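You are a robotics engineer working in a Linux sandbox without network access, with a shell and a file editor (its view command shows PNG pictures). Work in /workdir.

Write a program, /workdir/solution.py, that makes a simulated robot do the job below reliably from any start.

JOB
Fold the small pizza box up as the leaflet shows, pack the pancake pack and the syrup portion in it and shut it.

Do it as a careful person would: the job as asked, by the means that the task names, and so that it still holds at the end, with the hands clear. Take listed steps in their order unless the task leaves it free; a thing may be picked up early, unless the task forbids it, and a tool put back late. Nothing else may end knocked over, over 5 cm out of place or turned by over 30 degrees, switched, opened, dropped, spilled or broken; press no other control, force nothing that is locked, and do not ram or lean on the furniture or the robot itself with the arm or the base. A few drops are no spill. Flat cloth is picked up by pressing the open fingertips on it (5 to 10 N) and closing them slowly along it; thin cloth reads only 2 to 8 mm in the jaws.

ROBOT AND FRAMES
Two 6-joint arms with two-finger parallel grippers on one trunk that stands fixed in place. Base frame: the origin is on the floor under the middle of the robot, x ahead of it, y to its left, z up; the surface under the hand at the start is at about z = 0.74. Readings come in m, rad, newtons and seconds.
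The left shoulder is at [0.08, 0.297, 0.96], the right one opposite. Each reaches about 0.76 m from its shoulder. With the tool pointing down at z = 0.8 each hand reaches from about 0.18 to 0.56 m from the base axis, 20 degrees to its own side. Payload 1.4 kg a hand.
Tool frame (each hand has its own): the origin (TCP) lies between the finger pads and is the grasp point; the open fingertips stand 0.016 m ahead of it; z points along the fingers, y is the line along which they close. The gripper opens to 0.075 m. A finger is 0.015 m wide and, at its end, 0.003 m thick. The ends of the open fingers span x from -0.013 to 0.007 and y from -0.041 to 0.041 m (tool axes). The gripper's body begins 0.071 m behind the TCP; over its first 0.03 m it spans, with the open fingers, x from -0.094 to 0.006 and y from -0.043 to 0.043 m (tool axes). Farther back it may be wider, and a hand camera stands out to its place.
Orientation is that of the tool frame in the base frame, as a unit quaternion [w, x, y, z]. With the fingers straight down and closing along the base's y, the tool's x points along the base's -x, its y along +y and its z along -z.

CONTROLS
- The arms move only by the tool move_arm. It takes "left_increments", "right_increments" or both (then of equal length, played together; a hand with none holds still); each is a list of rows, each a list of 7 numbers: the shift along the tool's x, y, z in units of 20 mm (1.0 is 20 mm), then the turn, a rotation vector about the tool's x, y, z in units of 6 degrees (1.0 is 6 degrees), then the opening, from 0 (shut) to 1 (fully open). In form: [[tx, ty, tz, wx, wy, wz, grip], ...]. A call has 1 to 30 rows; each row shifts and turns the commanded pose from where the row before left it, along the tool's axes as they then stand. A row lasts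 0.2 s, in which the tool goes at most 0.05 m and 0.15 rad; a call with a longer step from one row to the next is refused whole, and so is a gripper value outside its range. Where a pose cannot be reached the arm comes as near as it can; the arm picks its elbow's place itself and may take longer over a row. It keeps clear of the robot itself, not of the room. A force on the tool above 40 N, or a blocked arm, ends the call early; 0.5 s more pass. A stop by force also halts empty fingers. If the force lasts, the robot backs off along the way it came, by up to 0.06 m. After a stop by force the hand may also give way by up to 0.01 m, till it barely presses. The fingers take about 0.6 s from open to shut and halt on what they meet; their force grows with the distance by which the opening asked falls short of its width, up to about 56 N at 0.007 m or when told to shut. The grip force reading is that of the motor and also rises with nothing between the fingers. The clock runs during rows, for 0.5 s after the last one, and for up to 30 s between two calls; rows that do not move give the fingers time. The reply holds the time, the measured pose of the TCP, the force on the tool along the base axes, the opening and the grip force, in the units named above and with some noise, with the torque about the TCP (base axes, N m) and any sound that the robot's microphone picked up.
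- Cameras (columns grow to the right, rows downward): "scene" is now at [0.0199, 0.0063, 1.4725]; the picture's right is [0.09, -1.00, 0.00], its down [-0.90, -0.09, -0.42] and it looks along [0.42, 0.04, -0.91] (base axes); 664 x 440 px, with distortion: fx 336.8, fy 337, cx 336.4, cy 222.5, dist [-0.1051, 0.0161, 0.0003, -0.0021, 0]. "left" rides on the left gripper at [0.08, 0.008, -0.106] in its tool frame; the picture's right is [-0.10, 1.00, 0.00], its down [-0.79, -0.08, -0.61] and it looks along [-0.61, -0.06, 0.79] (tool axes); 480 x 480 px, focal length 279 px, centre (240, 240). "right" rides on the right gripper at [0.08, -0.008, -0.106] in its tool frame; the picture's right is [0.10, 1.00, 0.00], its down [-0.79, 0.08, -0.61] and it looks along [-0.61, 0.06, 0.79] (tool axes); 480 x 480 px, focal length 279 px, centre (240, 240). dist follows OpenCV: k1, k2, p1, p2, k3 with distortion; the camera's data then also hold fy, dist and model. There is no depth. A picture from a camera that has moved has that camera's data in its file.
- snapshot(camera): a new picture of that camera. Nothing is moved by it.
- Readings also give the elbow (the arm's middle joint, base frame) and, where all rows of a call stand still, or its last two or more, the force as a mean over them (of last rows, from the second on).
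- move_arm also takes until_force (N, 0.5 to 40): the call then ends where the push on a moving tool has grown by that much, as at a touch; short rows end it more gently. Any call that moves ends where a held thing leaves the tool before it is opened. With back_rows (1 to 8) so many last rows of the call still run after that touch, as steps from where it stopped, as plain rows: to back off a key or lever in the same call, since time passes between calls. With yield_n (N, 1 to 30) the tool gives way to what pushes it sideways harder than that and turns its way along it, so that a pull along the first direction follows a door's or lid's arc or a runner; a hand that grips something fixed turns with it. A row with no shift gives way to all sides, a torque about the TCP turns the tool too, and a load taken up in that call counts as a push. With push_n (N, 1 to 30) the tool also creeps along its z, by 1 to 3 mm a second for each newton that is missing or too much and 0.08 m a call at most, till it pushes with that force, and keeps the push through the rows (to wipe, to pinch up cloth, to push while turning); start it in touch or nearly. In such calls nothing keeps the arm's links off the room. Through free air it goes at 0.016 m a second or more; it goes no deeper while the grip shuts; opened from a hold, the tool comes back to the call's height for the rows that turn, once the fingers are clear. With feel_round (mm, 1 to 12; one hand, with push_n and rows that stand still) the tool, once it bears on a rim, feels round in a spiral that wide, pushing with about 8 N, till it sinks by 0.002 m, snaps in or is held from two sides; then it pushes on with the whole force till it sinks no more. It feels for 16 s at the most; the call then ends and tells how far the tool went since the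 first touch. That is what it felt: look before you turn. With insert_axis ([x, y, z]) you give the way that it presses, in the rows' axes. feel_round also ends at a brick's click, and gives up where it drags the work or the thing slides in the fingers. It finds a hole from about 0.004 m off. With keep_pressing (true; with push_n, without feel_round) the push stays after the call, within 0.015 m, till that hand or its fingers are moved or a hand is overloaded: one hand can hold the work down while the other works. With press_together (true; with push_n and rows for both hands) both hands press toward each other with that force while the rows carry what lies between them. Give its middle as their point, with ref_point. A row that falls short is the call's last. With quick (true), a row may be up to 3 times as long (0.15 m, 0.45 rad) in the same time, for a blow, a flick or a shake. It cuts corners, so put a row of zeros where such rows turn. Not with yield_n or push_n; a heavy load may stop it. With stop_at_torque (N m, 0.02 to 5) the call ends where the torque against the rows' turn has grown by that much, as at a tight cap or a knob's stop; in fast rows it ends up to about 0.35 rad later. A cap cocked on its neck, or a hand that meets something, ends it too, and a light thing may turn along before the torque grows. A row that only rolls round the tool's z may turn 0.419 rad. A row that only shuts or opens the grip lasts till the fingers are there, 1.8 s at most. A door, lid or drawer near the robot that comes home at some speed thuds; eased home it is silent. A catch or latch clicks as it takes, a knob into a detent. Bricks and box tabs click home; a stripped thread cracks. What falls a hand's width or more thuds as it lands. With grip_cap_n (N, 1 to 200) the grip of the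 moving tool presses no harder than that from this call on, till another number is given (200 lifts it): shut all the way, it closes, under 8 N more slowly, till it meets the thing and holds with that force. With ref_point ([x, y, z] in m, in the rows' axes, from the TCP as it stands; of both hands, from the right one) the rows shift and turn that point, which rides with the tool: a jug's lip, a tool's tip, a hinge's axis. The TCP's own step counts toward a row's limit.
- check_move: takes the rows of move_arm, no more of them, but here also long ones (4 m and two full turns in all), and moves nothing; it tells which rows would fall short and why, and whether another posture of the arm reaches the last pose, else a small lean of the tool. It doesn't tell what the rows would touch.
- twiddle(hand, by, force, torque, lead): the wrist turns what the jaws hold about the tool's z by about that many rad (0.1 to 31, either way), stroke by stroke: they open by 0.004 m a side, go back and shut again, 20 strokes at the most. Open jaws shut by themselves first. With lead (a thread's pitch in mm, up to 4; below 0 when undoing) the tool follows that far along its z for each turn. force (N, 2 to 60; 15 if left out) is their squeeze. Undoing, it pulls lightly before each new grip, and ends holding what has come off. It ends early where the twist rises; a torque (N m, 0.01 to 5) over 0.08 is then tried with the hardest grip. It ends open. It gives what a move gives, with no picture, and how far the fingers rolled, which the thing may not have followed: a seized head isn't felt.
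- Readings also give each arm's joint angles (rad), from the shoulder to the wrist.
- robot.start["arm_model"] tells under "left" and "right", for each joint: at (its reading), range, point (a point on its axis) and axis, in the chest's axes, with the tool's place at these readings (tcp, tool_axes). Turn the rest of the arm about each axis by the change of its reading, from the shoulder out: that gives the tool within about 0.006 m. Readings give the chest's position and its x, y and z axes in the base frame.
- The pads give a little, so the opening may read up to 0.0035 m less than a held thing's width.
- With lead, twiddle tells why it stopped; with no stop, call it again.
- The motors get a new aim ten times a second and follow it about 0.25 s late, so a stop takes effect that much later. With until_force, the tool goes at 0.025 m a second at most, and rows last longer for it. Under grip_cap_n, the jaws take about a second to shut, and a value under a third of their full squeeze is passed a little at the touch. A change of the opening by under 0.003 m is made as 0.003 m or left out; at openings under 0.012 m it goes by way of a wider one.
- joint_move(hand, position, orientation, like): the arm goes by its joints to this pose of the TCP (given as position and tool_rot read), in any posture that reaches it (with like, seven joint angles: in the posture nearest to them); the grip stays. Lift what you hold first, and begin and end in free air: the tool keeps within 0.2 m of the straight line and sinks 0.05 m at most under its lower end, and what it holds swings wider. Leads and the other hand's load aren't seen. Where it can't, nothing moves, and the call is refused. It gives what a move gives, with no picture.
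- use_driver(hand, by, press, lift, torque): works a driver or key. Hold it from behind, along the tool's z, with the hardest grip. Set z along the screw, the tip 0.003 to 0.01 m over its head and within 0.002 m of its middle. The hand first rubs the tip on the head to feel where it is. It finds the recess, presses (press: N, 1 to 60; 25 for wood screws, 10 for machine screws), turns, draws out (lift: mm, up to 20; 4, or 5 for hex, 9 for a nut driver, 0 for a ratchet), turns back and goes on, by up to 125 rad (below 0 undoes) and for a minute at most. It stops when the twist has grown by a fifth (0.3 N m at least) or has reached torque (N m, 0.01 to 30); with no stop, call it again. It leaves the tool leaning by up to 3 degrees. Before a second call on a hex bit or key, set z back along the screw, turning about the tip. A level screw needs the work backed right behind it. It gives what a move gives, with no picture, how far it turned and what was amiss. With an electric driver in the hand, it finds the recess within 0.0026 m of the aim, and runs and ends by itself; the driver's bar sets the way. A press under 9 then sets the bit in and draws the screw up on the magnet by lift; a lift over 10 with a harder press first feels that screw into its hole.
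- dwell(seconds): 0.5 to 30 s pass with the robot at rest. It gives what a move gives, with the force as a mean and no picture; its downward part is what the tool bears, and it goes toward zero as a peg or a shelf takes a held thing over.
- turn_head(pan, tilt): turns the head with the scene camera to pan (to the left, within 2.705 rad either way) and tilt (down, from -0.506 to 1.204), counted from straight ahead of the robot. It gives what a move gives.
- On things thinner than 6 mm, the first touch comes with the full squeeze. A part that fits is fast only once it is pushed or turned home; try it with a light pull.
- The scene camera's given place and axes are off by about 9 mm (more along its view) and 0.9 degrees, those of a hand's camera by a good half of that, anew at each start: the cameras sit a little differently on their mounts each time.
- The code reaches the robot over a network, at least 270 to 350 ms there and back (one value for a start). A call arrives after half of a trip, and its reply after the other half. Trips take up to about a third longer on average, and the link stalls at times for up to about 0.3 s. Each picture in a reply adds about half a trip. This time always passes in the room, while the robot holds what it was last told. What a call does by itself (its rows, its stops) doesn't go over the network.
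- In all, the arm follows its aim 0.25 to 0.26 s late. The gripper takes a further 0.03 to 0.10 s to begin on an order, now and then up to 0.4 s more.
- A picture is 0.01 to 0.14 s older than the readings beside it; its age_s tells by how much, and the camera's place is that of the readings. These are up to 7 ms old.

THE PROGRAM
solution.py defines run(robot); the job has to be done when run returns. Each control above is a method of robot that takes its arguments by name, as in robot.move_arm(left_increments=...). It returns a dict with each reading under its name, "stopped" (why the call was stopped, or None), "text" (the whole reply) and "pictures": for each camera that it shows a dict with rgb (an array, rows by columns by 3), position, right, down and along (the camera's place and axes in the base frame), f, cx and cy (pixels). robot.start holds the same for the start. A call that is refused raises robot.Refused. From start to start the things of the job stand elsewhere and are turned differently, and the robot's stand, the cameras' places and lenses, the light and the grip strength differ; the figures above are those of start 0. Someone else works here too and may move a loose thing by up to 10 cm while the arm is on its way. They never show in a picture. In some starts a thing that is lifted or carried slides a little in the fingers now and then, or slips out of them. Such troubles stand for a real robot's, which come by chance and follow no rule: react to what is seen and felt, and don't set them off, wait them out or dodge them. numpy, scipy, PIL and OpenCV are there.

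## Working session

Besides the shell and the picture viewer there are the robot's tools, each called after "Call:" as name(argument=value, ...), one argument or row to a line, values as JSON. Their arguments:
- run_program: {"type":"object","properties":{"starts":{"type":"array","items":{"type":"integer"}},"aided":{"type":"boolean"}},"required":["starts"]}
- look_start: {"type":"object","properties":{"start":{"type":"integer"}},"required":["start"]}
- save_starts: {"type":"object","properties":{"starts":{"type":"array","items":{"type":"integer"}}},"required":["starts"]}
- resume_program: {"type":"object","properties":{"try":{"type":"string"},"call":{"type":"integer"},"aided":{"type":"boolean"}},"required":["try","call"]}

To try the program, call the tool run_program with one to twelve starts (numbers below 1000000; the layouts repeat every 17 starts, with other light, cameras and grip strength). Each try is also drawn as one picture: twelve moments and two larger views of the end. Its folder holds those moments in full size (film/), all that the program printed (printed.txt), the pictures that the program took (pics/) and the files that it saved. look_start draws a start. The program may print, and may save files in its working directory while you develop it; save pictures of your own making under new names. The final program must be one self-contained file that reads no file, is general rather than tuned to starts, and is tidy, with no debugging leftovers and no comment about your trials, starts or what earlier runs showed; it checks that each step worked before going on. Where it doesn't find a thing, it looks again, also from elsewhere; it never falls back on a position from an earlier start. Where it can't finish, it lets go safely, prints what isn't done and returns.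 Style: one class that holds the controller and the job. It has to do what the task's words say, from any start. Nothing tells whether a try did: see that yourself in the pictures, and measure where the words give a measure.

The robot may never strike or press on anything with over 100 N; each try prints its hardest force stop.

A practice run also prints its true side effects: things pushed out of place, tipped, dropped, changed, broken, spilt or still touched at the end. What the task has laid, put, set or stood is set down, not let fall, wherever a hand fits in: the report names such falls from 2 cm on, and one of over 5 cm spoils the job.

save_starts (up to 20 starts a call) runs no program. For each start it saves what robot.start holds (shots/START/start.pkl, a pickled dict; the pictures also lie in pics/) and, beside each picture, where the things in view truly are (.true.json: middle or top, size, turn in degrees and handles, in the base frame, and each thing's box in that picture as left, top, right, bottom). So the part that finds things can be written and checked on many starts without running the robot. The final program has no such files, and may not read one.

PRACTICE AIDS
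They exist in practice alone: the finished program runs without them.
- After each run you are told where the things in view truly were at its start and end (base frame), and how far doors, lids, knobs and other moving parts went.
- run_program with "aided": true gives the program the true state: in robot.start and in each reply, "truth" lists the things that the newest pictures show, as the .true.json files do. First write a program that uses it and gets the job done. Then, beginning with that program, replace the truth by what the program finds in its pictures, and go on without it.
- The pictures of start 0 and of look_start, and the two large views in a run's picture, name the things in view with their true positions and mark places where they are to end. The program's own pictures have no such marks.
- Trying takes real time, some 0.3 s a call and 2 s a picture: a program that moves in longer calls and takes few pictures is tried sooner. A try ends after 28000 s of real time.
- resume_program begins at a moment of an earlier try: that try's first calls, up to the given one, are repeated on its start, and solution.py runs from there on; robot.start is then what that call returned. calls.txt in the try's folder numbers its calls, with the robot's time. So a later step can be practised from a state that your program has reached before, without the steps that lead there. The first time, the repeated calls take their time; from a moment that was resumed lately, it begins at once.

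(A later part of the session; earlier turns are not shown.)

```bash
cd /workdir; sed -n 276,540p d2/g_job.py
```

```text
    def lid_angles(self):
        return [self.angle[name] for name in ("BW", "LID", "FL")]

    def work_lid(self, way, **guess):
        """The back hand takes a part of the lid and bends it while the front hand holds the tray."""
        self.grip_tray([way])
        take, fold, leave = self.approach(way)
        self.take(way.hand, take)
        self.move(way.hand, fold, tag="fold")
        self.move(way.hand, leave)
        self.see(**guess)

    def berth(self, name):
        """A place in the box for a thing, clear of what is in there already."""
        room = lambda p: min([32] + [self.off_thing(other, self.box[0] + self.box[1] @ p) for other in self.packed])
        return max([BERTHS[name][0]] + [vec(x, y, 0) for x in (40, -40) for y in (-32, 42)], key=room)

    def fetching(self, name, hand):
        size, goal = SIZES[name], self.berth(name)

        def make(pitch, swing, facing):
            origin, axes = self.things[name]
            along = axes[:, 0] @ self.box[1]
            return fetch((origin - self.box[0]) @ self.box[1] + 6 * Z, np.degrees(np.arctan2(along[1], along[0])) + swing, goal + 9 * Z, facing, pitch, size[1])

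        def backs_clear(pitch, _, facing):
            """The fingers' sloping backs have to pass the top of the wall behind them."""
            return pitch + np.degrees(np.arctan2(44, 78 + goal @ turn(Z, facing)[:, 0])) < 45

        options = product((0, 10, -10, 20, -20), range(0, 360, 180 if size[0] > size[1] else 45), BERTHS[name][1])
        return Way(hand, make, [option for option in options if backs_clear(*option)])

    def putting(self, name):
        way = self.fetching(name, "left" if self.things[name][0][1] > 0 else "right")
        return Way(way.hand, lambda *option: way.make(*option)[2:], [option for option in way.options if option[1] == 0], 0)

    def pack(self, name):
        self.place(([self.putting(other) for other in self.things] + list(self.closing_ways()), None))
        self.park(*HANDS)
        self.find(name, self.see())
        if name in self.packed:
            return
        self.wanted = name
        way = max((self.fetching(name, hand) for hand in HANDS), key=lambda way: self.choose(way)[0] + 5 * (way.hand == self.putting(name).hand))
        hand = way.hand
        self.park(self.other(hand))
        take, lift, put, leave = self.approach(way)
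        back = self.rows(hand, [dict(take[0], width=0)] + take[1:3])
        self.move(hand, take, SOFT_GRIP, "take")
        try:
            self.carry(hand, lift)
            self.travel(hand, put[0], cap=SOFT_GRIP)
            self.see()
            self.carry(hand, put)
            if self.tip(hand)[2] > 19:
                raise Mishap(f"the {name} won't go down")
        except Mishap:
            if self.laden(hand):
                self.play({hand: self.route(hand, self.aim[hand], back[0]) + back}, SOFT_GRIP)
            raise
        self.move(hand, leave, SOFT_GRIP, "leave")
        self.wanted = None
        del self.things[name]
        self.find(name, self.see())

    def carry(self, hand, path):
        if not self.laden(hand):
            raise Mishap(f"the {self.wanted} is not in the jaws")
        self.move(hand, path, SOFT_GRIP, "carry")

    def closing_ways(self):
        return (Way(self.back, lambda dip: far_cradle(*self.lid_angles()[:2], dip, self.ajar), product((39, 49, 29)), 1),
                Way(self.front, lambda dip: near_cradle(dip, self.ajar), product((74, 84, 64)), 0),
                Way(self.front, lambda pitch: shut(np.clip(self.slope(("BW", "LID")) - 90, 45, 72), pitch), product((15, 25, 5)), 0),
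                Way(self.back, backstop, product((36, 30)), 0))

    def together(self, back, front, tag, check=True):
        self.move(self.back, back, tag=tag, **{self.front: front})
        if check and any((np.abs(self.pose(hand)[0] - self.aim[hand][0]) > (18, 18, 12)).any() for hand in HANDS):
            raise Mishap("the lid has caught")

    def lower_lid(self):
        if self.slope(("BW", "LID")) < 20 or self.angle["BW"] < self.angle["LID"]:
            self.raise_back()
        if self.angle["FL"] < 38:
            self.work_lid(self.flap(), FL=60)
        self.ajar = AJAR[self.angle["LID"] > 18]
        far, near, *_ = work = self.closing_ways()
        self.grip_tray(list(work))
        rise = self.approach(far)[0]
        self.jolted = True
        self.move(self.front, [step(F=-6 * Z)])
        self.move(self.back, rise, tag="rise")
        self.free_tray()
        self.angle.update(RB=88, LB=88)
        self.see(BW=self.ajar[0] - 4, LID=self.ajar[1] + 4)
        reach, *others = self.approach(near)
        steering = Way(far.hand, lambda dip: far.make(dip)[1:], far.options)
        room, option, _ = self.choose(steering)
        if self.angle["BW"] < self.ajar[0] - 22 or room < -12:
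            raise Mishap("the back wall won't stand")
        self.move(self.front, reach, tag="near")
        for i, (back, front) in enumerate(zip(steering.make(*option), others)):
            self.together(back, front, "wings", i)
        self.see(BW=87, LID=65, RW=86, LW=86)

    def check_wings(self):
        if not self.wings_in():
            raise Mishap("a wing is outside")

    def wings_in(self):
        return self.angle["BW"] > 76 and self.angle["LID"] > 44 and min(self.angle["RW"], self.angle["LW"]) > 77

    def shut_lid(self):
        *_, way, stop = self.closing_ways()
        reach, *mine = self.approach(stop)
        self.check_wings()
        self.move(self.back, reach, tag="stop")
        reach, *others = self.approach(way)
        self.check_wings()
        self.move(self.front, reach, tag="lip")
        for back, front in zip(mine, others):
            self.together(back, front, "shut")
        self.angle.update(BW=89)
        self.see(LID=85, FL=90)

    def flap_in(self):
        return self.slope(("BW", "LID")) > 165 and self.slope(("BW", "LID", "FL")) > 250

    def lid_low(self):
        """Whether the lid is too low for the flap to swing in over the front wall."""
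        return self.wings_in() and self.slope(("BW", "LID")) > 157

    def lift_again(self, end):
        """Opens a lid that has stuck with a wing or the flap outside."""
        way = Way(self.front, lambda pitch: reopen(*self.lid_angles(), end, pitch), product((15, 30, 0)))
        self.ready([way])
        self.move(self.front, self.approach(way)[0], tag="reopen")
        self.see(LID=end, **{name: self.angle[name] for name in ["BW", "FL"] + ["RW", "LW"] * (end < 50)})

    def repack(self):
        """Packs again what has slid to where the flap or a wing would land on it."""
        self.park(*HANDS)
        for name in SIZES:
            self.find(name, self.see())
            if name in self.things:
                self.pack(name)

    def close(self):
        """Steers the wings and the flap in, and presses on the lid's edge till the fingertips meet the front wall beside it."""
        if not self.wings_in():
            if self.angle["BW"] > 70 and self.angle["LID"] > 42:
                self.lift_again(20)
            if self.jolted:
                self.repack()
            self.lower_lid()
        self.check_wings()
        if not self.flap_in():
            if self.lid_low():
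                self.lift_again(61)
            self.shut_lid()
        if not self.flap_in():
            raise Mishap("the flap is outside")
        self.park(self.back)
        way = Way(self.front, lambda pitch, roll, heading: [pin(vec(0, -74, 56), down(heading, pitch, roll), 11)], product((0, -8, 8), (0, 20, -20), (-90, 90)))
        if self.choose(way)[0] > -10:
            self.move(self.front, self.approach(way)[0], tag="press")
            if self.tip(self.front)[2] > 59:
                raise Mishap("the lid won't go home")
            self.move(self.front, [step(F=-20 * Z)], tag="press")
            self.move(self.front, UNPIN)
        self.park(self.front)
        self.see(0.8, LID=89, FL=90)
        self.shut = self.flap_in() and self.slope(("BW", "LID")) > 173

    # ---- The whole job

    def let_go(self):
        """Opens the jaws and takes the hands away. One of them may have to wait for the other."""
        self.tray = self.wanted = None
        near = [hand for hand in HANDS if self.clearance(hand, [self.aim[hand]])[0] < 40]
        for hand in near:
            ways = [sample(self.aim[hand], [step(rows=2), step(width=max(40, self.width(hand) + 8), rows=3), step(by=shift, speed=15)], ROOM)
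                    for shift in (50 * Z, 45 * Z - 25 * X, 45 * Z + 25 * X, -45 * self.aim[hand][1][:, 2])]
            self.play({hand: max(ways, key=lambda rows: min(0, self.margin({hand: rows})))})
        if near and self.calibrated:
            with contextlib.suppress(Mishap):
                self.review(0.85)
        for hand in HANDS * 3:
            with contextlib.suppress(Mishap):
                self.park(hand)

    def review(self, least):
        self.see(least, **{name: self.angle[name] for name in self.bent()})

    def take_stock(self):
        """Looks at all that may have moved, from more sides while the picture isn't clear."""
        for hand, way in [(None, None), *product(HANDS, VIEWPOINTS[:2])]:
            with contextlib.suppress(Mishap):
                if not hand or self.visit(hand, [self.box[0] + self.box[1] @ vec(0, y, 40) for y in (30, -40, 100)], way):
                    self.review(0.62 if hand else 0.75)
                    return
        raise Unfinished("the box is not to be seen")

    def attempt(self, what, done, act, *arguments):
        """Does a step till it is seen to be done."""
        self.note("==", what, self.ncall)
        for _ in range(5):
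            if done():
                return
            try:
                act(*arguments)
            except Mishap as mishap:
                print(f"{what}: {mishap}")
                self.note("MISHAP", mishap)
                self.let_go()
                if self.calibrated:
                    self.take_stock()
        if not done():
            raise Unfinished(what + " failed again and again")

    def prepare(self):
        """Finds all things, and calibrates the arms on the blank, provided that it has lain still meanwhile."""
        views = [self.survey()]
        origin = self.box[0]
        for name in SIZES:
            self.find(name, views)
        views += self.tour("left") + self.tour("right")
        self.survey()
        if np.linalg.norm(self.box[0] - origin) < 5:
            self.calibrate(views)
            self.calibrated = True
            self.see()

    def past(self, limit, *names):
        return lambda: min(self.angle[name] for name in names) > limit

    def steps(self):
        return [("finding the things", lambda: self.calibrated, self.prepare),
                ("folding the first side up", lambda: max(self.angle["RS"], self.angle["LS"]) > 60, self.fold_side),
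                ("folding the second side up", self.past(60, "RS", "LS"), self.fold_side),
                ("folding the front ears in", self.past(62, "RF", "LF"), self.fold_ears, ["RF", "LF"]),
                ("folding the back ears in", self.past(62, "RB", "LB"), self.fold_ears, ["RB", "LB"]),
                ("locking the front wall", lambda: self.locked, self.lock_front),
                ("keeping the back ears in", self.past(50, "RB", "LB"), self.fold_ears, ["RB", "LB"]),
                ("raising the back wall", lambda: self.slope(("BW", "LID")) > 32 and self.angle["BW"] > 28, self.raise_back),
                ("folding the first wing", self.past(55, "RW"), lambda: self.work_lid(self.wing("RW"), RW=72)),
                ("folding the second wing", self.past(55, "LW"), lambda: self.work_lid(self.wing("LW"), LW=72)),
                ("folding the flap", self.past(45, "FL"), lambda: self.work_lid(self.flap(), FL=60)),
                *[("packing the " + name, lambda name=name: name in self.packed, self.pack, name) for name in SIZES],
                ("shutting the lid", lambda: self.shut, self.close)]

    def run(self):
        steps = self.steps()
        try:
            self.let_go()
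            while steps:
                self.attempt(*steps[0])
                del steps[0]
            print("The box is folded, packed and shut.")
        except (Unfinished, self.robot.Refused) as trouble:
            print(f"Stopped: {trouble}. Not done: {', '.join(what for what, *_ in steps)}.")
        finally:
            self.let_go()
```

```bash
cd /workdir; cat d2/c_vision.py
```

```text
# ---- Pictures. A view is a picture's lens and colour maps with the camera's true place p and axes R.
def given_pose(picture):
    u, _, v = np.linalg.svd(np.c_[picture["right"], picture["down"], picture["along"]])
    return 1000 * vec(*picture["position"]), u @ v


def project(view, points):
    """Pixels of points in the room; far outside the picture for those that the camera can't see."""
    x, y, z = np.moveaxis((points - view["p"]) @ view["R"], -1, 0)
    x, y = x / np.maximum(z, 15), y / np.maximum(z, 15)
    k1, k2, p1, p2, k3 = view.get("dist", [0] * 5)
    r = np.minimum(x * x + y * y, 2.5)
    d = 1 + r * (k1 + r * (k2 + r * k3))
    u = view["f"] * (x * d + 2 * p1 * x * y + p2 * (r + 2 * x * x)) + view["cx"] - 0.5
    v = view.get("fy", view["f"]) * (y * d + p1 * (r + 2 * y * y) + 2 * p2 * x * y) + view["cy"] - 0.5
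    return np.where((z > 15)[..., None], np.stack([u, v], -1), -1e4)


def pick(image, pixels, outside=np.nan):
    flat = np.float32(pixels).reshape(-1, pixels.shape[-2], 2)
    values = [cv2.remap(np.float32(image), part, None, cv2.INTER_LINEAR, borderValue=outside) for part in np.array_split(flat, 1 + len(flat) // 30000)]
    return np.concatenate(values).reshape(pixels.shape[:-1])


def paint(view, solids):
    """The pixels covered by convex solids, each given by points on it."""
    mask = np.zeros(view["rgb"].shape[:2], np.uint8)
    for points in solids:
        pixels = project(view, points)
        pixels = pixels[np.abs(pixels).max(1) < 5e3]
        if len(pixels) > 2:
            cv2.fillConvexPoly(mask, cv2.convexHull(np.int32(8 * pixels + 0.5)), 1, shift=3)
    return mask


def develop(view, hidden, card):
    """Adds the maps: log brightness, warmth of colour, brown (1) against grey (-1) with 0 for unknown, and contrast."""
    rgb = cv2.GaussianBlur(np.float32(view["rgb"]), (0, 0), 0.7)
    light, tint = np.log(rgb.mean(2) + 4), (rgb[..., 0] - rgb[..., 2]) / (rgb.sum(2) + 30)
    around = (hidden | card) == 0
    grey = around & (tint < 0.1) & (light > np.percentile(light[around] if around.any() else light, 40))
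    cast, level = (np.median(tint[grey]), np.median(light[grey])) if grey.any() else (0, light.mean())
    brown = np.clip((tint - cast - 0.095) / 0.04, -1, 1)
    dark = cv2.morphologyEx(np.uint8((light < level - 0.75) & (brown < 0)), cv2.MORPH_OPEN, np.ones((4, 4)))
    unknown = cv2.dilate(dark, np.ones((5, 5))) | hidden
    contrast = np.log(cv2.GaussianBlur(sum(part ** 2 for part in np.gradient(light)), (0, 0), 0.8 if view["name"] == "scene" else 1.8) + 1e-6) / 2
    contrast -= np.percentile(contrast[(brown > 0) | grey & (tint > cast)], 60)
    view.update(light=light, tint=np.where(unknown, np.nan, tint - cast), brown=np.where(unknown, 0, brown), hidden=hidden,
                contrast=np.where(cv2.dilate(unknown, np.ones((3, 3))), np.nan, contrast))
    return view


BALL = unit(np.array(list(itertools.product((-1, 0, 1), repeat=3)), float))
CUBE = np.array(list(itertools.product((-1, 1), repeat=3)), float)
FINGER = np.array([(x, y, z) for z, xs, ys in ((1, (-9, 7), (-1.5, 5)), (-85, (-60, 9), (-1.5, 32))) for x in xs for y in ys], float)
PALM = vec(-42, 0, -104) + CUBE * (50, 50, 17)
FINGERTIP = vec(5.3, 1.6, -0.5)  # the corner that a hand's camera sees uppermost, from the jaw's face


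def edging(outline, gap=6):
    """Points along an outline, in the middle of the card's thickness, and the outward direction at each."""
    corners, points = np.c_[outline, np.full(len(outline), 1.5)], []
    for a, b in zip(corners, np.roll(corners, -1, 0)):
        n = int(np.linalg.norm(b - a) / gap)
        points += [(a + (b - a) * (i + 0.5) / n, unit(np.cross(b - a, Z))) for i in range(n)]
    return np.array(points).swapaxes(0, 1)


def fences(outline):
    """Eight lines (a, b, c) round an outline, with a x + b y + c below zero inside."""
    corners = cv2.convexHull(np.float32(outline))[:, 0]
    out = unit(np.roll(corners, -1, 0) - corners)[:, ::-1] * (1, -1)
    return np.resize(np.c_[out, -(out * corners).sum(1)], (8, 3))


def lineage(name):
    return [name] + lineage(PANELS[name][0]) if PANELS[name][0] else []


CREASES = list(PANELS)[1:]
EDGES = {name: edging(panel[3]) for name, panel in PANELS.items()}
SLABS = {name: np.array([p + z * Z for p in np.r_[EDGES[name][0][::4], np.c_[panel[3], np.full(len(panel[3]), 1.5)]] for z in (-1.5, 1.5)])
         for name, panel in PANELS.items()}
HANGS_ON = np.array([[crease in lineage(name) for crease in CREASES] for name in PANELS for _ in EDGES[name][0]])
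LEAST, MOST = dict(LID=-20, FL=-20, IW=-20), dict(IW=115, LID=91)  # how far creases are bent at rest, where not from -3 to 95
# Shapes that the front wall and the lid may have sprung into.
LOCKED = dict(FW=90, WT=82, IW=98, RS=89, LS=89, RF=90, LF=90)
FRONT_SHAPES = [dict(FW=42, WT=5, IW=24), dict(FW=46, WT=25, IW=45), dict(FW=50, WT=42, IW=62, RS=77, LS=77, RF=76, LF=76), LOCKED]
LID_SHAPES = [dict(BW=wall, LID=lid) for wall, lid in ((12, 8), (30, 8), (12, 35), (32, 30), (52, 30), (30, 60), (55, 55), (40, 88), (80, 30), (87, 52), (89, 86))]
LID_SHAPES += [dict(BW=89, LID=lid, FL=flap) for lid, flap in ((80, 58), (85, 44), (88, 20))]
FENCES = np.array([fences(panel[3]) for panel in PANELS.values()])
FLAT_EDGE, FLAT_OUT = (np.concatenate(part) for part in zip(*EDGES.values()))


def free_edges(gap):
    """Which points of the panels' edges have no card this far beside them in the flat blank."""
    return (FENCES @ ((FLAT_EDGE + gap * FLAT_OUT) * (1, 1, 0) + Z).T).max(1).min(0) > 0


CUT = free_edges(0.8)


def possible(crease, angle):
    """Whether a crease can rest at its angle. The flap can't pass through the front wall, nor a wing through a side."""
    slope = angle["BW"] + angle["LID"]
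    through = (crease == "FL" and np.interp(slope, (163, 176, 180), (258, 231, 205)) < slope + angle["FL"] < 258
               or crease in ("RW", "LW") and slope > 152 and 55 < angle[crease] < 84)
    return LEAST.get(crease, -3) <= angle[crease] <= MOST.get(crease, 95) and not through


def settled(angle):
    """A lid that is nearly shut holds the back wall upright, which hardly shows from above."""
    slope = angle["BW"] + angle["LID"]
    return angle | dict(BW=89, LID=slope - 89) if slope > 163 else angle


def slabs(box, angle):
    return [t + SLABS[name] @ Q.T for name, (t, Q) in placements(angle, box).items()]


def rim(placed):
    """The points along the panels' edges in the room, the outward directions there, and the panels' normals."""
    return [np.concatenate(part) for part in zip(*[
        (t + EDGES[name][0] @ Q.T, EDGES[name][1] @ Q.T, np.tile(Q[:, 2], (len(EDGES[name][0]), 1))) for name, (t, Q) in placed.items()])]


def unhidden(view, placed, points):
    """Which of the points no panel hides from the camera."""
    shifts, axes = map(np.array, zip(*placed.values()))
    eye, local = ((p - shifts[:, None]) @ axes - 1.5 * Z for p in (view["p"], points))
    share = eye[..., 2:] / (eye[..., 2:] - local[..., 2:] + 1e-9)
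    hit = eye + share * (local - eye)
    between = (share[..., 0] > 0) & ((1 - share[..., 0]) * np.linalg.norm(local - eye, axis=-1) > 5)
    return ~(between & (((hit + Z) @ FENCES.swapaxes(1, 2)).max(-1) < 0)).any(0)


def outline_gaps(view, box, angle, span):
    """How many pixels farther out than expected the card's edges lie in the picture.

    On the outline this goes by where the brown ends, and in front of other card by the contrast of the cut edge.
    Returns the points, the outward directions in the picture, the gaps, which points should show on the outline,
    and a weight for each.
    """
    placed = placements(angle, box)
    middle, out, normal = rim(placed)
    sight = view["p"] - middle
    points = middle - normal * np.sign((sight * out).sum(1) * (sight * normal).sum(1))[:, None]
    pixels = project(view, points)
    across = unit(project(view, points + np.cross(normal, out)) - pixels)[:, ::-1] * (1, -1)
    across *= np.sign(((project(view, points + out) - pixels) * across).sum(1))[:, None]
    covered = pick(paint(view, slabs(box, angle)), pixels[:, None] + across[:, None] * vec(2.5, 4.5)[:, None], 1).max(1) > 0.3
    offsets = np.arange(-span - 2, span + 2.01, 0.5)
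    line = across[:, None] * offsets[:, None]
    tint, contrast = pick(view["tint"], pixels[:, None] + line), pick(view["contrast"], project(view, middle)[:, None] + line)
    profile = np.nan_to_num(np.where(covered[:, None], 0.03 * contrast[:, 2:-2], tint[:, :-4] - tint[:, 4:]))
    offsets = offsets[2:-2]
    peak = (profile * (1 - 0.3 * np.abs(offsets) / span)).argmax(1)
    height = profile[np.arange(len(profile)), peak]
    share = np.maximum(profile - height[:, None] * np.where(covered, 0.8, 0.5)[:, None], 0) * (np.abs(offsets - offsets[peak, None]) < 2.1)
    known = np.isfinite(tint[:, len(offsets) // 2 - 2:][:, :9]).all(1)
    weight = known * (height > 0.03) * np.where(covered, 0.3 * (CUT & unhidden(view, placed, middle)), 1)
    return np.where(covered[:, None], middle, points), across, share @ offsets / (share.sum(1) + 1e-9), known & ~covered, weight


def evidence(views, box, angle, crease):
    """How well the views bear out the cut edges of all that hangs on a crease."""
    placed, mine = placements(angle, box), HANGS_ON[:, CREASES.index(crease)]
    points, out, _ = (part[mine] for part in rim(placed))
    score = 0
    for view in views:
        contrast = np.nan_to_num(np.clip(pick(view["contrast"], project(view, points[None]))[0] - 0.9, -0.6, 1))
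        grey = np.minimum(pick(view["brown"], project(view, (points - 4 * out)[None]), 0)[0], 0)
        score += contrast @ (CUT[mine] & unhidden(view, placed, points)) + 2 * grey.sum()
    return score


def misfit(view, box, angle):
    """The brown that joins the box's picture but lies outside it, and the grey inside it, as a share of its area."""
    mask, margin = paint(view, slabs(box, angle)), np.ones((5, 5) if view["name"] == "scene" else (11, 11))
    brown = np.where(view["clutter"], 0, view["brown"])
    labels = cv2.connectedComponents(np.uint8(brown > 0.5) | mask)[1]
    stray = np.isin(labels, labels[mask > 0]) & (cv2.dilate(mask, margin) == 0)
    return (stray.sum() + (brown[cv2.erode(mask, margin) > 0] < -0.5).sum()) / max(mask.sum(), 100 * margin.size)


def align(views, box, angle, spread, spans):
    """Fits the box's place, its crease angles and the cameras' poses to the outlines in the views.

    `spread` holds how far each may be off: under "box" and under a camera's name (mm, degrees), under a crease's
    name in degrees. Returns the box, the angles, the share of the outline that fits, and the fit's information.
    """
    sigma = [np.r_[[spread.get("box", (0, 0))[0]] * 2, np.radians([spread.get("box", (0, 0))[1]] + [spread.get(c, 0) for c in CREASES])]]
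    sigma += [np.r_[[spread[v["name"]][0]] * 3, [np.radians(spread[v["name"]][1])] * 3, 0.4] for v in views]
    sigma, angle = np.concatenate(sigma) + 1e-6, dict(angle)
    moved, n = np.zeros(len(sigma)), 3 + len(CREASES)
    for span in spans:
        placed, rows, gaps, trust, seen = placements(angle, box), [], [], [], 0
        for i, view in enumerate(views):
            size = 1 if view["name"] == "scene" or len(views) == 1 else 2
            points, across, gap, visible, weight = outline_gaps(view, box, angle, span * size)
            found = weight > 0
            points, across, local = points[found], across[found], (points[found] - view["p"]) @ view["R"]
            pull = view["f"] / local[:, 2:] * np.c_[across, -(across * local[:, :2]).sum(1) / local[:, 2]] @ view["R"].T
            J = np.zeros((len(points), len(sigma)))
            J[:, :3] = np.c_[pull[:, :2], np.cross(points - box[0], pull)[:, 2]]
            for j, crease in enumerate(CREASES):
                (t, Q), (_, point, out, _) = placed[crease], PANELS[crease]
                J[:, 3 + j] = np.cross(points - t - Q @ vec(*point, 1.5), pull) @ np.cross(Q @ out, Q[:, 2]) * HANGS_ON[found, j]
            J[:, n + 7 * i:n + 7 * i + 7] = np.c_[-pull, -np.cross(points - view["p"], pull), visible[found]]
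            rows.append(J / size)
            gaps.append((gap - visible * moved[n + 7 * i + 6])[found] / size)
            trust.append(weight[found])
            seen += visible.sum()
        J, gap, trust, change, scale = np.concatenate(rows), np.concatenate(gaps), np.concatenate(trust), 0 * moved, max(0.6, span / 5)
        for wide in (3, 1.5, 1, 1):
            weight = 0.25 * trust / (scale ** 2 + ((gap - J @ change) / wide) ** 2)
            information = J.T @ (J * weight[:, None])
            change = np.linalg.solve(information + np.diag(sigma ** -2), J.T @ (weight * gap) - moved / sigma ** 2)
        moved += change
        box = box[0] + vec(*change[:2], 0), expm(change[2] * Z) @ box[1]
        angle.update({c: float(angle[c] + np.degrees(d)) for c, d in zip(CREASES, change[3:])})
        for view, d in zip(views, change[n:].reshape(-1, 7)):
            view.update(p=view["p"] + d[:3], R=expm(d[3:6]) @ view["R"])
    return box, angle, (np.abs(gap - J @ change)[trust == 1] < 1.5).sum() / max(seen, 40), information


def swivel(view, box):
    """Turns a roughly known camera till the flat blank is brown just inside its outline and grey just outside."""
    local = (box[0] + np.stack([FLAT_EDGE - 9 * FLAT_OUT, FLAT_EDGE + 9 * FLAT_OUT])[:, free_edges(9)] @ box[1].T - view["p"]) @ view["R"]
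    turns = expm(np.radians(list(itertools.product(np.arange(-13.5, 14, 1.5), np.arange(-13.5, 14, 1.5), np.arange(-9, 10, 3)))))
    inner, outer = (pick(view["brown"], project(dict(view, p=0, R=np.eye(3)), ring @ turns), 0) for ring in local)
    view["R"] = view["R"] @ turns[(inner - outer).sum(1).argmax()]


def fingertip(light, guess):
    """The pixel of a dark finger's tip."""
    u, v = np.int32(guess) - 32
    patch = cv2.resize(np.exp(light[v:v + 64, u:u + 64]), None, fx=4, fy=4, interpolation=cv2.INTER_CUBIC)
    _, labels, stats, _ = cv2.connectedComponentsWithStats(np.uint8(patch < (np.percentile(patch, 2) + np.median(patch)) / 2))
    rows, columns = np.nonzero(labels == 1 + stats[1:, cv2.CC_STAT_AREA].argmax())
    top = rows < rows.min() + 12
    return vec(u, v) + (vec(columns[top].mean(), rows[top].mean()) + 0.5) / 4 - 0.5


PITCH = 4.0
PLAN = np.mgrid[0:900:PITCH, -720:720:PITCH, TABLE:TABLE + 1][..., 0].transpose(1, 2, 0)


def match(view, image, solids, pose, reach, turns):
    """The score and the pose at which convex solids on the table cover a map best, within reach of a pose."""
    plan, best = pick(image, project(view, PLAN), 0), (-9, pose)
    allowed = np.linalg.norm(PLAN - pose[0], axis=-1) < reach
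    for axes in turn(Z, turns) @ pose[1]:
        rays = [pose[0] + solid @ axes.T - view["p"] for solid in solids]
        shadows = [(view["p"] - pose[0] + ray * (TABLE - view["p"][2]) / np.minimum(ray[:, 2:], -60))[:, 1::-1] / PITCH for ray in rays]
        half = min(200, int(max(np.abs(part).max() for part in shadows)) + 6)
        shape = np.zeros((2 * half + 1,) * 2, np.uint8)
        for part in shadows:
            cv2.fillConvexPoly(shape, cv2.convexHull(np.int32(8 * (part + half) + 0.5)), 1, shift=3)
        rim = cv2.dilate(shape, np.ones((7, 7))) - shape
        score = np.where(allowed, cv2.filter2D(plan, -1, np.float32(shape / shape.sum() - rim / rim.sum()) / 2, borderType=cv2.BORDER_CONSTANT), -9)
        if score.max() > best[0]:
            best = score.max(), (PLAN.reshape(-1, 3)[score.argmax()], axes)
    return best


def find_edge(view):
    """A point of the table's near edge and the direction from there across the table."""
    reach, heading = (a.ravel() for a in np.meshgrid(np.arange(130, 420, 4.0), np.arange(-30, 30.1, 1)))
    axes = turn(Z, heading)
    light = np.where(view["hidden"], np.nan, view["light"])
    line = lambda ahead: pick(light, project(view, (reach[:, None] * X + TABLE * Z + ahead * axes[..., 0])[:, None]
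                                             + np.linspace(-360, 360, 40)[:, None] * axes[:, None, :, 1]))
    best = np.nan_to_num(np.clip(line(7) - line(-7), -0.5, 0.5)).sum(1).argmax()
    return vec(reach[best], 0, TABLE), axes[best, :, 0]


def find_leaflet(view):
    """The middle, the axes and the half sizes of the leaflet, a light sheet with brown drawings that leans back."""
    half, length, lean = 210, 297, turn(Y, 27)
    light = np.where(view["hidden"] | (view["brown"] > 0.5), np.nan, view["light"])
    rim = [(y * Y, lean @ Z, -X) for y in np.linspace(-half, half, 16)[1:-1]]
    rim += [(side * half * Y + s * lean @ Z, -side * Y, side * Y) for side in (1, -1) for s in np.linspace(10, 200, 8)]
    inner, outer = np.array([(p + 7 * a, p + 7 * b) for p, a, b in rim]).swapaxes(0, 1)
    face = np.array([y * Y + s * lean @ Z for y in np.linspace(-170, 170, 6) for s in (45, 125, 200)])
    drawings = cv2.blur(np.float32(view["brown"] > 0), (25, 25))
    best = vec(660, 50, 0)
    for reach, gap in ((vec(240, 300, 36), vec(8, 15, 3)), (vec(10, 20, 4), vec(2, 4, 1))):
        poses = best + np.array(list(itertools.product(*[np.arange(-r, r + 0.1, g) for r, g in zip(reach, gap)])))
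        axes = turn(Z, poses[:, 2])
        at = lambda image, points: pick(image, project(view, (poses * (1, 1, 0) + TABLE * Z)[:, None] + points @ axes.swapaxes(1, 2)))
        score = np.nan_to_num(np.clip(at(light, inner) - at(light, outer), -0.2, 0.2)).mean(1) / 0.2
        score += np.nan_to_num(np.minimum(at(drawings, face), 0.1)).mean(1) * 5
        best = poses[score.argmax()]
    axes = turn(Z, best[2]) @ lean
    return vec(*best[:2], TABLE) + axes @ vec(15, 0, length / 2), axes, vec(15, half, length / 2)


# The things to pack: their sizes, and points on their skins.
SIZES = {"pancake pack": vec(115, 52, 22), "syrup portion": vec(48, 48, 18)}
SKINS = {"pancake pack": (CUBE + Z) * (56, 25, 10),
         "syrup portion": np.concatenate([turn(Z, np.arange(0, 360, 30)) @ point for point in (vec(24, 0, 18), vec(20, 0, 0))])}
# Their places in the box, and the headings of the hand that sets them there.
BERTHS = {"pancake pack": (vec(30, 11, 0), (90, -90)), "syrup portion": (vec(-42, 6, 0), (180, 0))}
```

```bash
cd /workdir; cat d2/c_ways.py
```

```text
# ---- Paths of the fingertips, in the box's frame. Most come in parts, between which the job checks how things stand.
def pin(p, R, press, width=0):
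    """The fingertips come down on the card and hold it on the table."""
    return [step(p + 60 * Z, R, width=width), step(p + 12 * Z, speed=25), step(p, speed=5), step(F=-6 * Z), step(F=-press * Z)]


UNPIN = [step(F=-6 * Z), step(rows=2), step(by=15 * Z, speed=8), step(by=60 * Z)]


def prise(crease, out, length, R0, start, inset, press):
    """One finger pins the card inside the crease, the other nips the panel's edge and the hand rolls it up.

    On the way the inner finger slides into the crease, where the rising panel stops it.
    """
    axis, inner = np.cross(out, Z), -np.sign(R0[:, 1] @ out) * Y / 2
    spot, force = crease - inset * out + 3 * Z, -press * (0.3 * out + Z)
    flat, wide, span = turn(axis, -3.5) @ R0, min(OPEN, inset + length + 10), inset + length * np.cos(np.radians(start))
    plant = [step(spot + 45 * Z + 12 * out, flat, width=wide, at=inner * wide), step(spot + 10 * Z, at=inner * wide, speed=15),
             step(spot, at=inner * wide, speed=5), step(F=-6 * Z, at=inner * wide * 0.7), step(F=-press * Z, at=inner * wide * 0.8),
             step(spot, F=force, M=-250 * axis, at=inner * span, width=0, rows=6)]
    roll = []
    for tilt in np.r_[-3.5:6:1.6, 6:50 - start / 2:2.4]:
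        slid, ease = np.clip((tilt - 8) / 22, 0, 1), np.clip((tilt - 25) / 25, 0, 1)
        roll.append(step(spot + slid * (inset - 2) * out, turn(axis, tilt) @ R0, F=force + ease * (2 * out + 4 * Z),
                         M=axis * min(300, 12 * tilt), at=inner * (span - slid * inset), rows=1))
    leave = [step(spot, F=-10 * Z, at=inner * wide, width=wide, rows=3), step(spot, flat, F=-5 * Z, at=inner * wide),
             step(), step(by=14 * Z, speed=10), step(by=31 * Z)]
    return plant, roll, leave


def clamp(crease, out, length, R0, start, tilt):
    """The outer finger goes down beside the raised edge; the jaws shut and rise till they hold the panel's faces."""
    axis, outer = np.cross(out, Z), np.sign(R0[:, 1] @ out) * Y / 2
    along = -hinge(out, 90 - tilt)[0]
    edge = lambda angle: crease + 1.5 * Z + length * hinge(out, angle)[0] - 1.5 * hinge(out, angle)[1]
    depth = min(22, (edge(start)[2] - 2) / -along[2])
    span = lambda angle: (3 + depth * np.cos(np.radians(angle + tilt))) / np.sin(np.radians(angle + tilt))
    under = lambda angle: np.maximum(edge(angle) + depth * along, (-999, -999, 4.5))
    tip, clear = under(start), (12 - depth * along @ out) * out
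    wide = min(OPEN, span(start) + 14 + clear @ out)
    path = [step(tip + clear + 45 * Z, turn(axis, -tilt) @ R0, width=wide, at=outer * wide),
            step(tip + clear + 8 * Z, at=outer * wide, speed=15), step(tip + clear, at=outer * wide, speed=5),
            step(tip, at=outer * wide, speed=6)]
    widths = np.r_[np.linspace(wide, span(start), 7), span(start)]
    path += [step(tip, at=outer * coming, width=width, rows=1) for width, coming in zip(widths, widths[1:])]
    for angle in np.linspace(start, 90 - tilt, 12)[1:]:
        path.append(step(under(angle), at=outer * span(angle), width=span(angle) * (span(angle) > 12),
                         F=-3 * Z, M=axis * min(150, 7 * (angle - start)), rows=1))
    return path + [step(F=-3 * Z, M=axis * 150, width=0, rows=4)], length - depth


def between(start, end):
    """Angles from just after start to end, some 6 degrees apart."""
    return np.linspace(start, end, 2 + int(np.abs(np.subtract(end, start)).max() / 6))[1:]


def swing(crease, out, radius, R0, start, end, rest):
    """Turns a panel that is held by its faces about its crease, and eases it back to where it will stay."""
    axis = np.cross(out, Z)
    held = lambda angle, strain, rows=1: step(crease + 1.5 * Z + radius * hinge(out, angle)[0], turn(axis, angle - 90) @ R0,
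                                              F=-(3 + 5 * strain) * Z, M=axis * 500 * strain, rows=rows)
    return ([held(a, a / end) for a in between(start, end)] + [held(end, 1, 2)]
            + [held(a, (a - rest) / (end - rest)) for a in between(end, rest)])


def twist(foot, up, along, inward, radius, depth, flip, lean, start, end, moment):
    """Takes a flap from the end of its crease and twists it. The flap points `along` at 0 and `inward` at 90."""
    axis = np.cross(along, inward)
    fingers = -up * np.cos(np.radians(lean)) - along * np.sin(np.radians(lean))
    R0 = np.c_[np.cross(flip * inward, fingers), flip * inward, fingers]
    held = lambda a, **more: step(foot + turn(axis, a) @ along * radius, turn(axis, a) @ R0, **more)
    first = held(start)
    take = [step(first["p"] - first["R"][:, 2] * (depth + 18), first["R"], width=36), dict(first, speed=15), step(width=0, rows=4)]
    fold = [held(a, M=axis * moment * min(1, (a - start) / 30), rows=1) for a in between(start, end)] + [step(M=axis * moment, rows=3)]
    leave = [held(a, rows=1) for a in between(end, max(start, 0.6 * end))]
    return take, fold + leave, [step(width=26, rows=3), step(by=-leave[-1]["R"][:, 2] * (depth + 18), speed=20)]


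def on_front(wall, bend, reach, off=0):
    """The point `reach` along the inner wall and `off` its outer face, for the front wall's angle and the bend at its top."""
    along, inward = hinge(-Y, wall + bend)
    top = vec(0, -86.5, 1.5) + 51 * hinge(-Y, wall)[0] + 6.9 * hinge(-Y, wall + np.interp(bend, (0, 64, 140, 180), (0, 16, 16, 55)))[0]
    return top + reach * along - off * inward


def on_side(name, angle, y, lean, radius=31, **more):
    """The fingertips astride a side wall, leaning toward the front."""
    out = X if name == "RS" else -X
    R = turn(np.cross(out, Z), angle - 90) @ down(-90 * np.sign(lean), abs(lean))
    return step(81.5 * out + vec(0, y, 1.5) + radius * hinge(out, angle)[0], R, **more)


def side_grip(name, angle, y, lean):
    """Takes a side wall by its faces, and lets go of it."""
    if angle > 55:
        angle = max(angle, 76)
        take = [on_side(name, angle, y, lean, 85, width=50), on_side(name, angle, y, lean, speed=15), step(width=0, rows=6)]
        return take, [step(rows=2), step(width=44, rows=3), step(by=60 * Z)]
    out = X if name == "RS" else -X
    return clamp(81.5 * out + y * Y, out, 51, down(-90 * np.sign(lean), abs(lean)), max(17, angle), 20)[0], [step(rows=2), step(width=60, rows=3), step(by=60 * Z)]


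def roll_over(wall0, bend0, side0, x=39.0, near=33):
    """One finger rolls the inner wall over the ears. The other first holds a side upright, then backs the front wall."""
    inner = -Y / 2

    def touch(wall, bend, radius, off, width, tilt, lean, spin=0, push=0, press=0, **more):
        R = turn(X, lean) @ turn(Y, tilt) @ down(-90 - spin)
        inward = hinge(-Y, wall + bend)[1]
        corner = 7 * R[:, 0] * np.clip(5 * R[:, 0] @ inward, -1, 1)
        clear = off + 1.5 + max(0, 6 * (R @ inner) @ inward)
        return step(x * X + on_front(wall, bend, radius, clear) - corner, R, at=inner * width, width=width, F=push * inward - press * X, **more)

    def braced(bend, radius, lean, push, rows):
        drop = touch(89, bend, radius, 0, OPEN, 20, lean)["p"][2] - 36
        return touch(89, bend, radius, 0, np.hypot(drop, 44), np.degrees(np.arctan2(drop, 44)), lean, push=push, press=3, rows=rows)

    first = touch(wall0, bend0, near, 18, OPEN, 32, 20)
    push = [dict(first, p=first["p"] + vec(0, -15, 45)), dict(first, speed=15)]
    push += [touch(wall0 + (89 - wall0) * u, bend0 + 12 * u, near, 0, OPEN, 32, 20, push=3 * u, rows=1) for u in np.linspace(0, 1, 8)]
    push = [dict(s, p=s["p"] + X * np.clip(46 / np.tan(np.radians(side0)) - 16, 0, 18)) for s in push]
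    over = [braced(bend0 + 16, near, 20, 4, 7)]
    over += [braced(bend, near + 3 * u, 20 - 20 * u, 5 + 4 * u, 3) for bend, u in zip(np.linspace(bend0 + 30, 140, 6), np.linspace(0, 1, 6))]
    over += [touch(89, 140, 34, 0, 70, 10, 0, push=6, rows=4), touch(89, 140, 34, 0, 70, 28, 0, 88, push=6, rows=14)]
    R = over[-1]["R"]
    over += [step(vec(x, -84, 30), R, width=40, rows=7)]
    return push, over, [step(vec(x, -82, 12), R, width=0, F=-2 * Z, rows=5), step(F=-3 * Z, rows=5)]


def roll_again(wall0, lean, x=39.0):
    """For an inner wall that is bent already, the jaws push the front wall and a side upright across their corner.

    One finger stays on the front wall, and the other one climbs onto the inner wall and folds it down.
    """
    def astride(x, y, width, spin, tilt=0, lean=0, z=31, **more):
        R = turn(Z, -spin) @ turn(X, tilt) @ turn(Y, lean) @ down(-178)
        return step(vec(x, y - 7 * np.sin(np.radians(spin)), z), R, at=Y * width / 2, width=width, **more)

    def corner(wall, width, spin, **more):
        s, c = np.sin(np.radians(spin)), np.cos(np.radians(spin))
        return astride(83 + 7 * c - width * s, -88 - 51 * np.cos(np.radians(wall)), width, spin, lean=lean, **more)

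    first = corner(wall0 - 20, OPEN, 24)
    push = [dict(first, p=first["p"] + vec(32, 0, 55)), dict(first, p=first["p"] + 32 * X, speed=15), corner(wall0, 71, 24, F=-2 * X, speed=10)]
    push += [corner(wall0 + (90 - wall0) * u, 71 - 25 * u, 24 + 34 * u, F=3 * u * Y - 2 * X, rows=2) for u in np.linspace(0, 1, 7)[1:]]
    over = [astride(48, -88, 46 + 16 * u, 58, 36 * u, lean, F=3 * Y, rows=2) for u in (0.25, 0.5, 0.75, 1)]
    over += [astride(x, -88, 50, 0, 38, lean, F=3 * Y, rows=9)]
    over += [astride(x, -88, 50 - 20 * u, 0, 38 - 38 * u, lean + (28 - lean) * u, F=2 * Y - 5 * u * Z, rows=3) for u in np.linspace(0, 1, 6)[1:]]
    return push, over, [step(vec(x, -82, 12), over[-1]["R"], width=0, F=-2 * Z, rows=5), step(F=-3 * Z, rows=5)]


def tray_grip(pitch):
    """Takes the finished front wall between the jaws."""
    return [step(vec(0, -83, 80), down(180, pitch), width=40), step(vec(0, -83, 30), speed=15), step(width=0, rows=6)]


def tuck(pitch):
    """The open fingers push both back ears in and then hold the tray's floor down."""
    return [[step(vec(0, 130, 85), down(90, pitch), width=68), step(vec(0, 130, 18), speed=15), step(vec(0, 75, 14), F=-2 * Y, speed=10),
             step(vec(0, 73, 3), F=-1 * Y, speed=5), step(F=-14 * Z)]]


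UNTUCK = [step(rows=3), step(vec(0, 80, 25), speed=8), step(vec(0, 76, 70), speed=10), step(vec(0, 40, 110))]


def on_lid(wall, lid, s):
    """The point s along the lid, the way along it, and its inner face's normal."""
    up, inward = hinge(Y, wall + lid)
    return vec(0, 86.5, 1.5) + 51.1 * hinge(Y, wall)[0] + s * up, up, inward


def on_flap(wall, lid, flap, R0, reach=22, **more):
    """The fingertips on the flap, pointing at its crease."""
    return step(on_lid(wall, lid, 163.1)[0] + reach * hinge(Y, wall + lid + flap)[0], turn(X, wall + lid + flap - 90) @ R0, **more)


def swing_lid(R0, reach, *stops):
    """Takes the lid through some angles by the flap in the jaws. A pull keeps it straight, so that the back wall's crease gives."""
    def held(wall, lid, flap, pull):
        _, up, inward = on_lid(wall, lid, 0)
        return on_flap(wall, lid, flap, R0, reach, F=pull * up + inward, rows=1)

    return ([held(*stop) for start, end in zip(stops, stops[1:]) for stop in between(start, end)],
            [step(width=40, rows=3), step(by=45 * hinge(Y, sum(stops[-1][:3]))[0])])


def lift_lid(R0, reach):
    return swing_lid(R0, reach, (0, 0, 58, 0), (12, 3, 35, 4), (35, 4, 10, 5), (72, 4, -5, 5), (72, 4, -5, 5), (40, 4, 10, 1), (32, 4, 12, 0))


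def take_flap(wall, lid, flap, R0):
    width = np.interp(wall + lid, (0, 10), (28, 44))
    return [on_flap(wall, lid, flap, R0, 67, width=width), on_flap(wall, lid, flap, R0, speed=15), step(width=0, rows=4)]


def lift_folded_lid(wall, lid, flap, R0):
    return take_flap(wall, lid, flap, R0), *swing_lid(R0, 22, (wall, lid, flap, 0), (12, 3, 40, 4), (35, 4, 25, 5), (72, 4, 15, 5), (72, 4, 15, 5), (32, 4, 30, 0))


def bend_flap(wall, lid, start, R0, end):
    """Takes the flap by its tip and folds it, lowering the lid as the hand tilts."""
    fold = [on_flap(wall, lid, angle, R0, M=X * min(130, 5 * (angle - start)), rows=1) for angle in between(start, end)] + [step(M=130 * X, rows=3)]
    fold += [on_flap(low, lid, angle, R0, rows=1) for low, angle in between((wall, end), (wall - 5, 0.6 * end))]
    return take_flap(wall, lid, start, R0), fold, [step(width=30, rows=3), on_flap(wall - 5, lid, 0.6 * end, R0, 67, speed=20)]


def shove(pitch, wall, lid):
    """The shut fingers slide down the back of the lid and push the back wall upright."""
    def touch(wall, lid, s, tilt, push=0, speed=15):
        p, _, inward = on_lid(wall, lid, s)
        return step(p - 3 * inward, turn(X, tilt - 90) @ down(180, pitch), width=0, F=push * inward, speed=speed)

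    s, low = np.interp(wall + lid, (45, 75), (145, 30)), max(0, 58 - wall - lid)
    first = touch(wall, lid, s, np.clip(wall + lid - 25, 18, 32), speed=10)
    push = [dict(first, p=first["p"] + vec(0, 30, -15 * s / 145)), first, touch(wall + 0.8 * low, lid + 0.2 * low, s, 22, 1),
            touch(wall + low + 2, lid, 15, 30, 1), touch(wall + low + 8, 0, -10, 34, 2), touch(90, 0, -10, 44, 5, 8)]
    ease = [touch(*stop, speed=20) for stop in ((72, 0, 5, 40), (68, 0, 90, 40), (50, 0, 130, 30), (32, 0, 145, 22))]
    return push, ease + [step(by=40 * Y)]


def fetch(p, heading, goal, facing, pitch, grip):
    """Takes a thing at p by its width and sets it down at the goal."""
    take = [step(p + 70 * Z, down(heading, pitch), width=OPEN), step(p + 25 * Z, speed=20), step(p, speed=8), step(width=0, rows=10)]
    put = [step(goal + 85 * Z, down(facing, pitch), width=0, rows=1), step(goal + 15 * Z, speed=15), step(goal, F=-2 * Z, speed=5), step(F=-3 * Z, rows=2)]
    return take, [step(p + 25 * Z, speed=10), step(p + 85 * Z, speed=25)], put, [step(width=grip + 10, rows=4), step(by=25 * Z, speed=10), step(by=70 * Z)]


def cradle(side, wall, lid, s, lean, roll, rolled=1, gap=0, push=1, squeeze=0, out=0, **more):
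    """One finger stands behind the lid at s while the other one pushes a wing in. It is the far hand that bears on the lid."""
    p, up, inward = on_lid(wall, lid, s)
    width, tilt = 36 / np.sin(np.radians(roll)), turn(up, -side * roll * rolled)
    p = p - (7.5 + 3.5 * side) * inward + side * X * (69 + 3 * side + out - width * np.cos(np.radians(roll)))
    fingers = tilt @ inward * np.cos(np.radians(lean)) - up * np.sin(np.radians(lean))
    width = min(OPEN, width + gap)
    return step(p, np.c_[np.cross(tilt @ X, fingers), tilt @ X, fingers], width=width, at=-side * Y * width / 2,
                F=push * inward - squeeze * side * X, **more)


def steer_wing(side, dip, roll, start):
    """Keeps a wing pushed in while the lid comes down between the sides, and lets go of it. The far hand takes the lid on lower."""
    at = lambda wall, lid, **more: cradle(side, wall, lid, 128, dip - max(18, wall + lid - 90), roll, **more)
    start = start + 0.17 * (90 - start[0]) * vec(1, 0.7)
    stops = [start + u * (vec(90, 67) - start) for u in (0.16, 0.33, 0.49, 0.67, 0.82, 0.94, 1)]
    lower = [at(90, 67, out=14, rows=4), at(90, 69, out=22, rolled=0.3, rows=5), at(90, 80, out=22, rolled=0.3, speed=8), step(rows=2)]
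    return ([at(*start, push=0, squeeze=2, rows=5), at(*start, push=0, squeeze=5, rows=3)],
            *([at(*stop, push=push, squeeze=5, rows=3) for stop in part] for push, part in ((1, stops[:4]), (2, stops[4:]))),
            (lower if side < 0 else [at(90, 67, gap=30, push=0, rows=4)]) + [step(by=vec(20 * side, 20, 50))])


def far_cradle(wall, lid, dip, start):
    """Raises the lid from behind, a stiff one a little too far so as to tame its spring, with a finger ready beside the far wing."""
    stops = [*np.linspace((wall, lid, 148, np.clip(112 - wall - lid, 45, 88)), (start[0], start[1] - 2, 146, 30), 4), (start[0], max(31, start[1]), 140, 20)]
    first = cradle(-1, *stops[0], 24, 0.2, 30, 0, out=14)
    rise = [dict(first, p=first["p"] + vec(0, 30, -13)), dict(first, speed=10)]
    rise += [cradle(-1, *stop, 24, 0.2, 30, out=14, speed=15) for stop in stops[1:]]
    rise += [cradle(-1, *start, 128, dip - 18, 29, rolled, 30, out=26, speed=10) for rolled in (0.2, 0.9)]
    return rise, *steer_wing(-1, dip, 29, start)


def near_cradle(dip, start):
    first = cradle(1, *start, 128, dip - 18, 45, 0.7, 30, 0)
    return [dict(first, p=first["p"] - 30 * on_lid(*start, 0)[2]), dict(first, speed=10)], *steer_wing(1, dip, 45, start)


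def lip(lid, pitch, gap=0, roll=27, push=0, squeeze=0, **more):
    """One finger bears on the top of the lid while the other one pushes the flap in."""
    p, up, inward = on_lid(90, lid, 163.1)
    width = 60 + min(gap, 15)
    return step(p - 3 * inward + (gap - width + 2) * up, turn(X, roll + lid - 90) @ down(180, pitch), width=width, at=-Y * width / 2,
                F=push * inward + squeeze * Y, **more)


def shut(lid, pitch):
    """Steers the flap behind the front wall, then rolls that finger out while the other one takes the lid home."""
    first = lip(lid, pitch, 36, 19)
    steer = [lip(lid + 1, pitch, push=2, squeeze=2, rows=6), lip(lid + 2, pitch, push=2, squeeze=5, rows=4)]
    steer += [lip(a, pitch, push=2, squeeze=5, rows=3) for a in np.linspace(lid + 2, 83, 5)[1:]]
    home = [lip(85, pitch, push=3, rows=3), lip(86, pitch, 15, 12, 3, rows=4), lip(88, pitch, 15, 0, 2, rows=4)]
    return [dict(first, p=first["p"] + 35 * Z), dict(first, speed=10)], steer, home, [step(rows=2), step(by=50 * Z, speed=10)]


def reopen(wall, lid, flap, end, pitch):
    """One finger reaches under the flap and lifts the lid. The other one keeps it from flying up, and then gives way slowly."""
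    def under(lid, reach, drop, width, **more):
        Q = turn(X, np.clip(wall + lid - 110, 40, 66))
        p = on_lid(wall, lid, 163.1)[0] + 42.3 * hinge(Y, wall + lid + flap)[0] - Q @ vec(0, drop, reach)
        return step(p - Y * max(0, p[1] + 91) * (p[2] < 60), Q @ down(180, pitch), width=width, at=Y * width / 2, **more)

    span = 15 + 45 * np.sin(np.radians(flap))
    lift = [under(angle, 20, 2, span if angle > 55 else OPEN, speed=10) for angle in between(lid, end)]
    ease = [under(end, 20, 2, width, rows=1) for width in np.linspace(lift[-1]["width"], OPEN, 7)]
    return [[under(lid, -25, 10, OPEN), under(lid, 20, 10, OPEN, speed=10), under(lid, 20, 4, span + 4, rows=4), *lift, *ease,
             step(by=-20 * Y, speed=4), step(by=-40 * Y, speed=15)]]


def backstop(pitch):
    """The open fingertips stand behind the back wall and take the push on the flap."""
    at = lambda gap, **more: step(vec(0, 93 + gap, 28), down(-90, pitch), width=OPEN, **more)
    return ([at(25), at(2, speed=8)], [at(0, F=-2 * Y, rows=6), at(0, F=-5 * Y, rows=3)], [at(0, rows=3)],
            [at(20, rows=4), step(by=vec(0, 20, 60))])
```

```bash
cd /workdir; cp -r d2 d2_bak21; for f in d2/[a-g]_*.py; do awk -v f=$f 'length>140{print f":"NR":"length}' $f; done | wc -l;  for f in d2/[a-g]_*.py; do awk -v f=$f 'length>130{print f":"NR":"length}' $f; done | wc -l; for f in d2/[a-g]_*.py; do awk -v f=$f 'length>120{print f":"NR":"length}' $f; done | wc -l; python3 -m pyflakes --version; python3 -m black --version; cat tmp/ed.py; cat tmp/s.sh; tmp/s.sh 139 | cut -c1-260 | head -120
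```

```text
34
89
156
def sub(f,a,b,n=1):
    s=open('/workdir/d2/'+f).read(); assert s.count(a)>=1,(f,a); assert n==0 or s.count(a)==n,(f,a,s.count(a)); open('/workdir/d2/'+f,'w').write(s.replace(a,b))
def between(f,a,b,new):
    s=open('/workdir/d2/'+f).read(); i=s.index(a); k=s.index(b,i+1) if b else len(s); open('/workdir/d2/'+f,'w').write(s[:i]+new+s[k:])
#!/bin/bash
# summary of a run
for d in runs/$1_start*; do echo "$d: $(grep -E "==|MISHAP|UNFIN|Error|Refused|END" $d/out.txt | sed -E 's/ *# == .* ([0-9]+)$/@\1/; s/ *# MISHAP (.*)/[\1]/; s/END robot//' | tr '\n' ' ' | cut -c1-600)"; done
runs/139_start52: @2 @45 @62 [the way is blocked] @108 @164 @203 @289 @289 @343 @358 @373 @388 @410 @424  1228 s, real 1973 s, cpu 224 s, calls 485 
runs/139_start53: @2 @42 @87 @120 @166 @223 @305 @305 @359 @374 @389 @400 @420 @434  1275 s, real 2064 s, cpu 212 s, calls 495 
runs/139_start54: @2 @38 @69 @97 @143 @199 @297 @297 @361 @377 @388 @401 [a hand was stopped] @432 @452  1310 s, real 2052 s, cpu 223 s, calls 507 
runs/139_start55: @2 @44 @65 @88 @123 @169 @230 @230 @291 @306 @321 @336 @355 @369  1088 s, real 1788 s, cpu 197 s, calls 430 
runs/139_start57: @2 @42 @72 @95 @132 @191 @285 @285 @342 @358 @369 @382 @401 @416  1181 s, real 1893 s, cpu 197 s, calls 468 
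runs/139_start58: @2 @44 @75 @108 @153 @213 @324 @324 @381 @396 @411 @422 @443 @467  1384 s, real 2141 s, cpu 237 s, calls 529 
runs/139_start59: @2 @44 @82 @105 @143 @181 @252 @252 @307 @322 @337 @348 [a hand was stopped] @373 @388  1108 s, real 1794 s, cpu 198 s, calls 441 
runs/139_start60: @1 @41 @62 @93 @131 @180 @275 @275 @330 @346 @357 @370 @390 @405  1195 s, real 1952 s, cpu 193 s, calls 457 
runs/139_start61: @2 @44 @74 @102 @140 @201 @306 @306 @376 @392 @407 @420 @440 @459  1401 s, real 2260 s, cpu 261 s, calls 553 
runs/139_start62: @2 @45 @76 @115 @150 @196 @257 @257 @312 @327 @342 @357 @376 @390 [the lid has caught]  1176 s, real 2009 s, cpu 213 s, calls 481 
runs/139_start66: @2 @46 [a hand was stopped] @101 [a hand was stopped] @130 @177 @233 @299 @299 @354 @369 @384 @394 @411 @435  1245 s, real 2046 s, cpu 240 s, calls 498 
runs/139_start67: @2 @39 @54 @79 @123 @179 @247 @247 @312 @327 @342 @353 @372 @386  1117 s, real 1889 s, cpu 210 s, calls 457 
python3.13: No module named pyflakes
python3.13: No module named black
```

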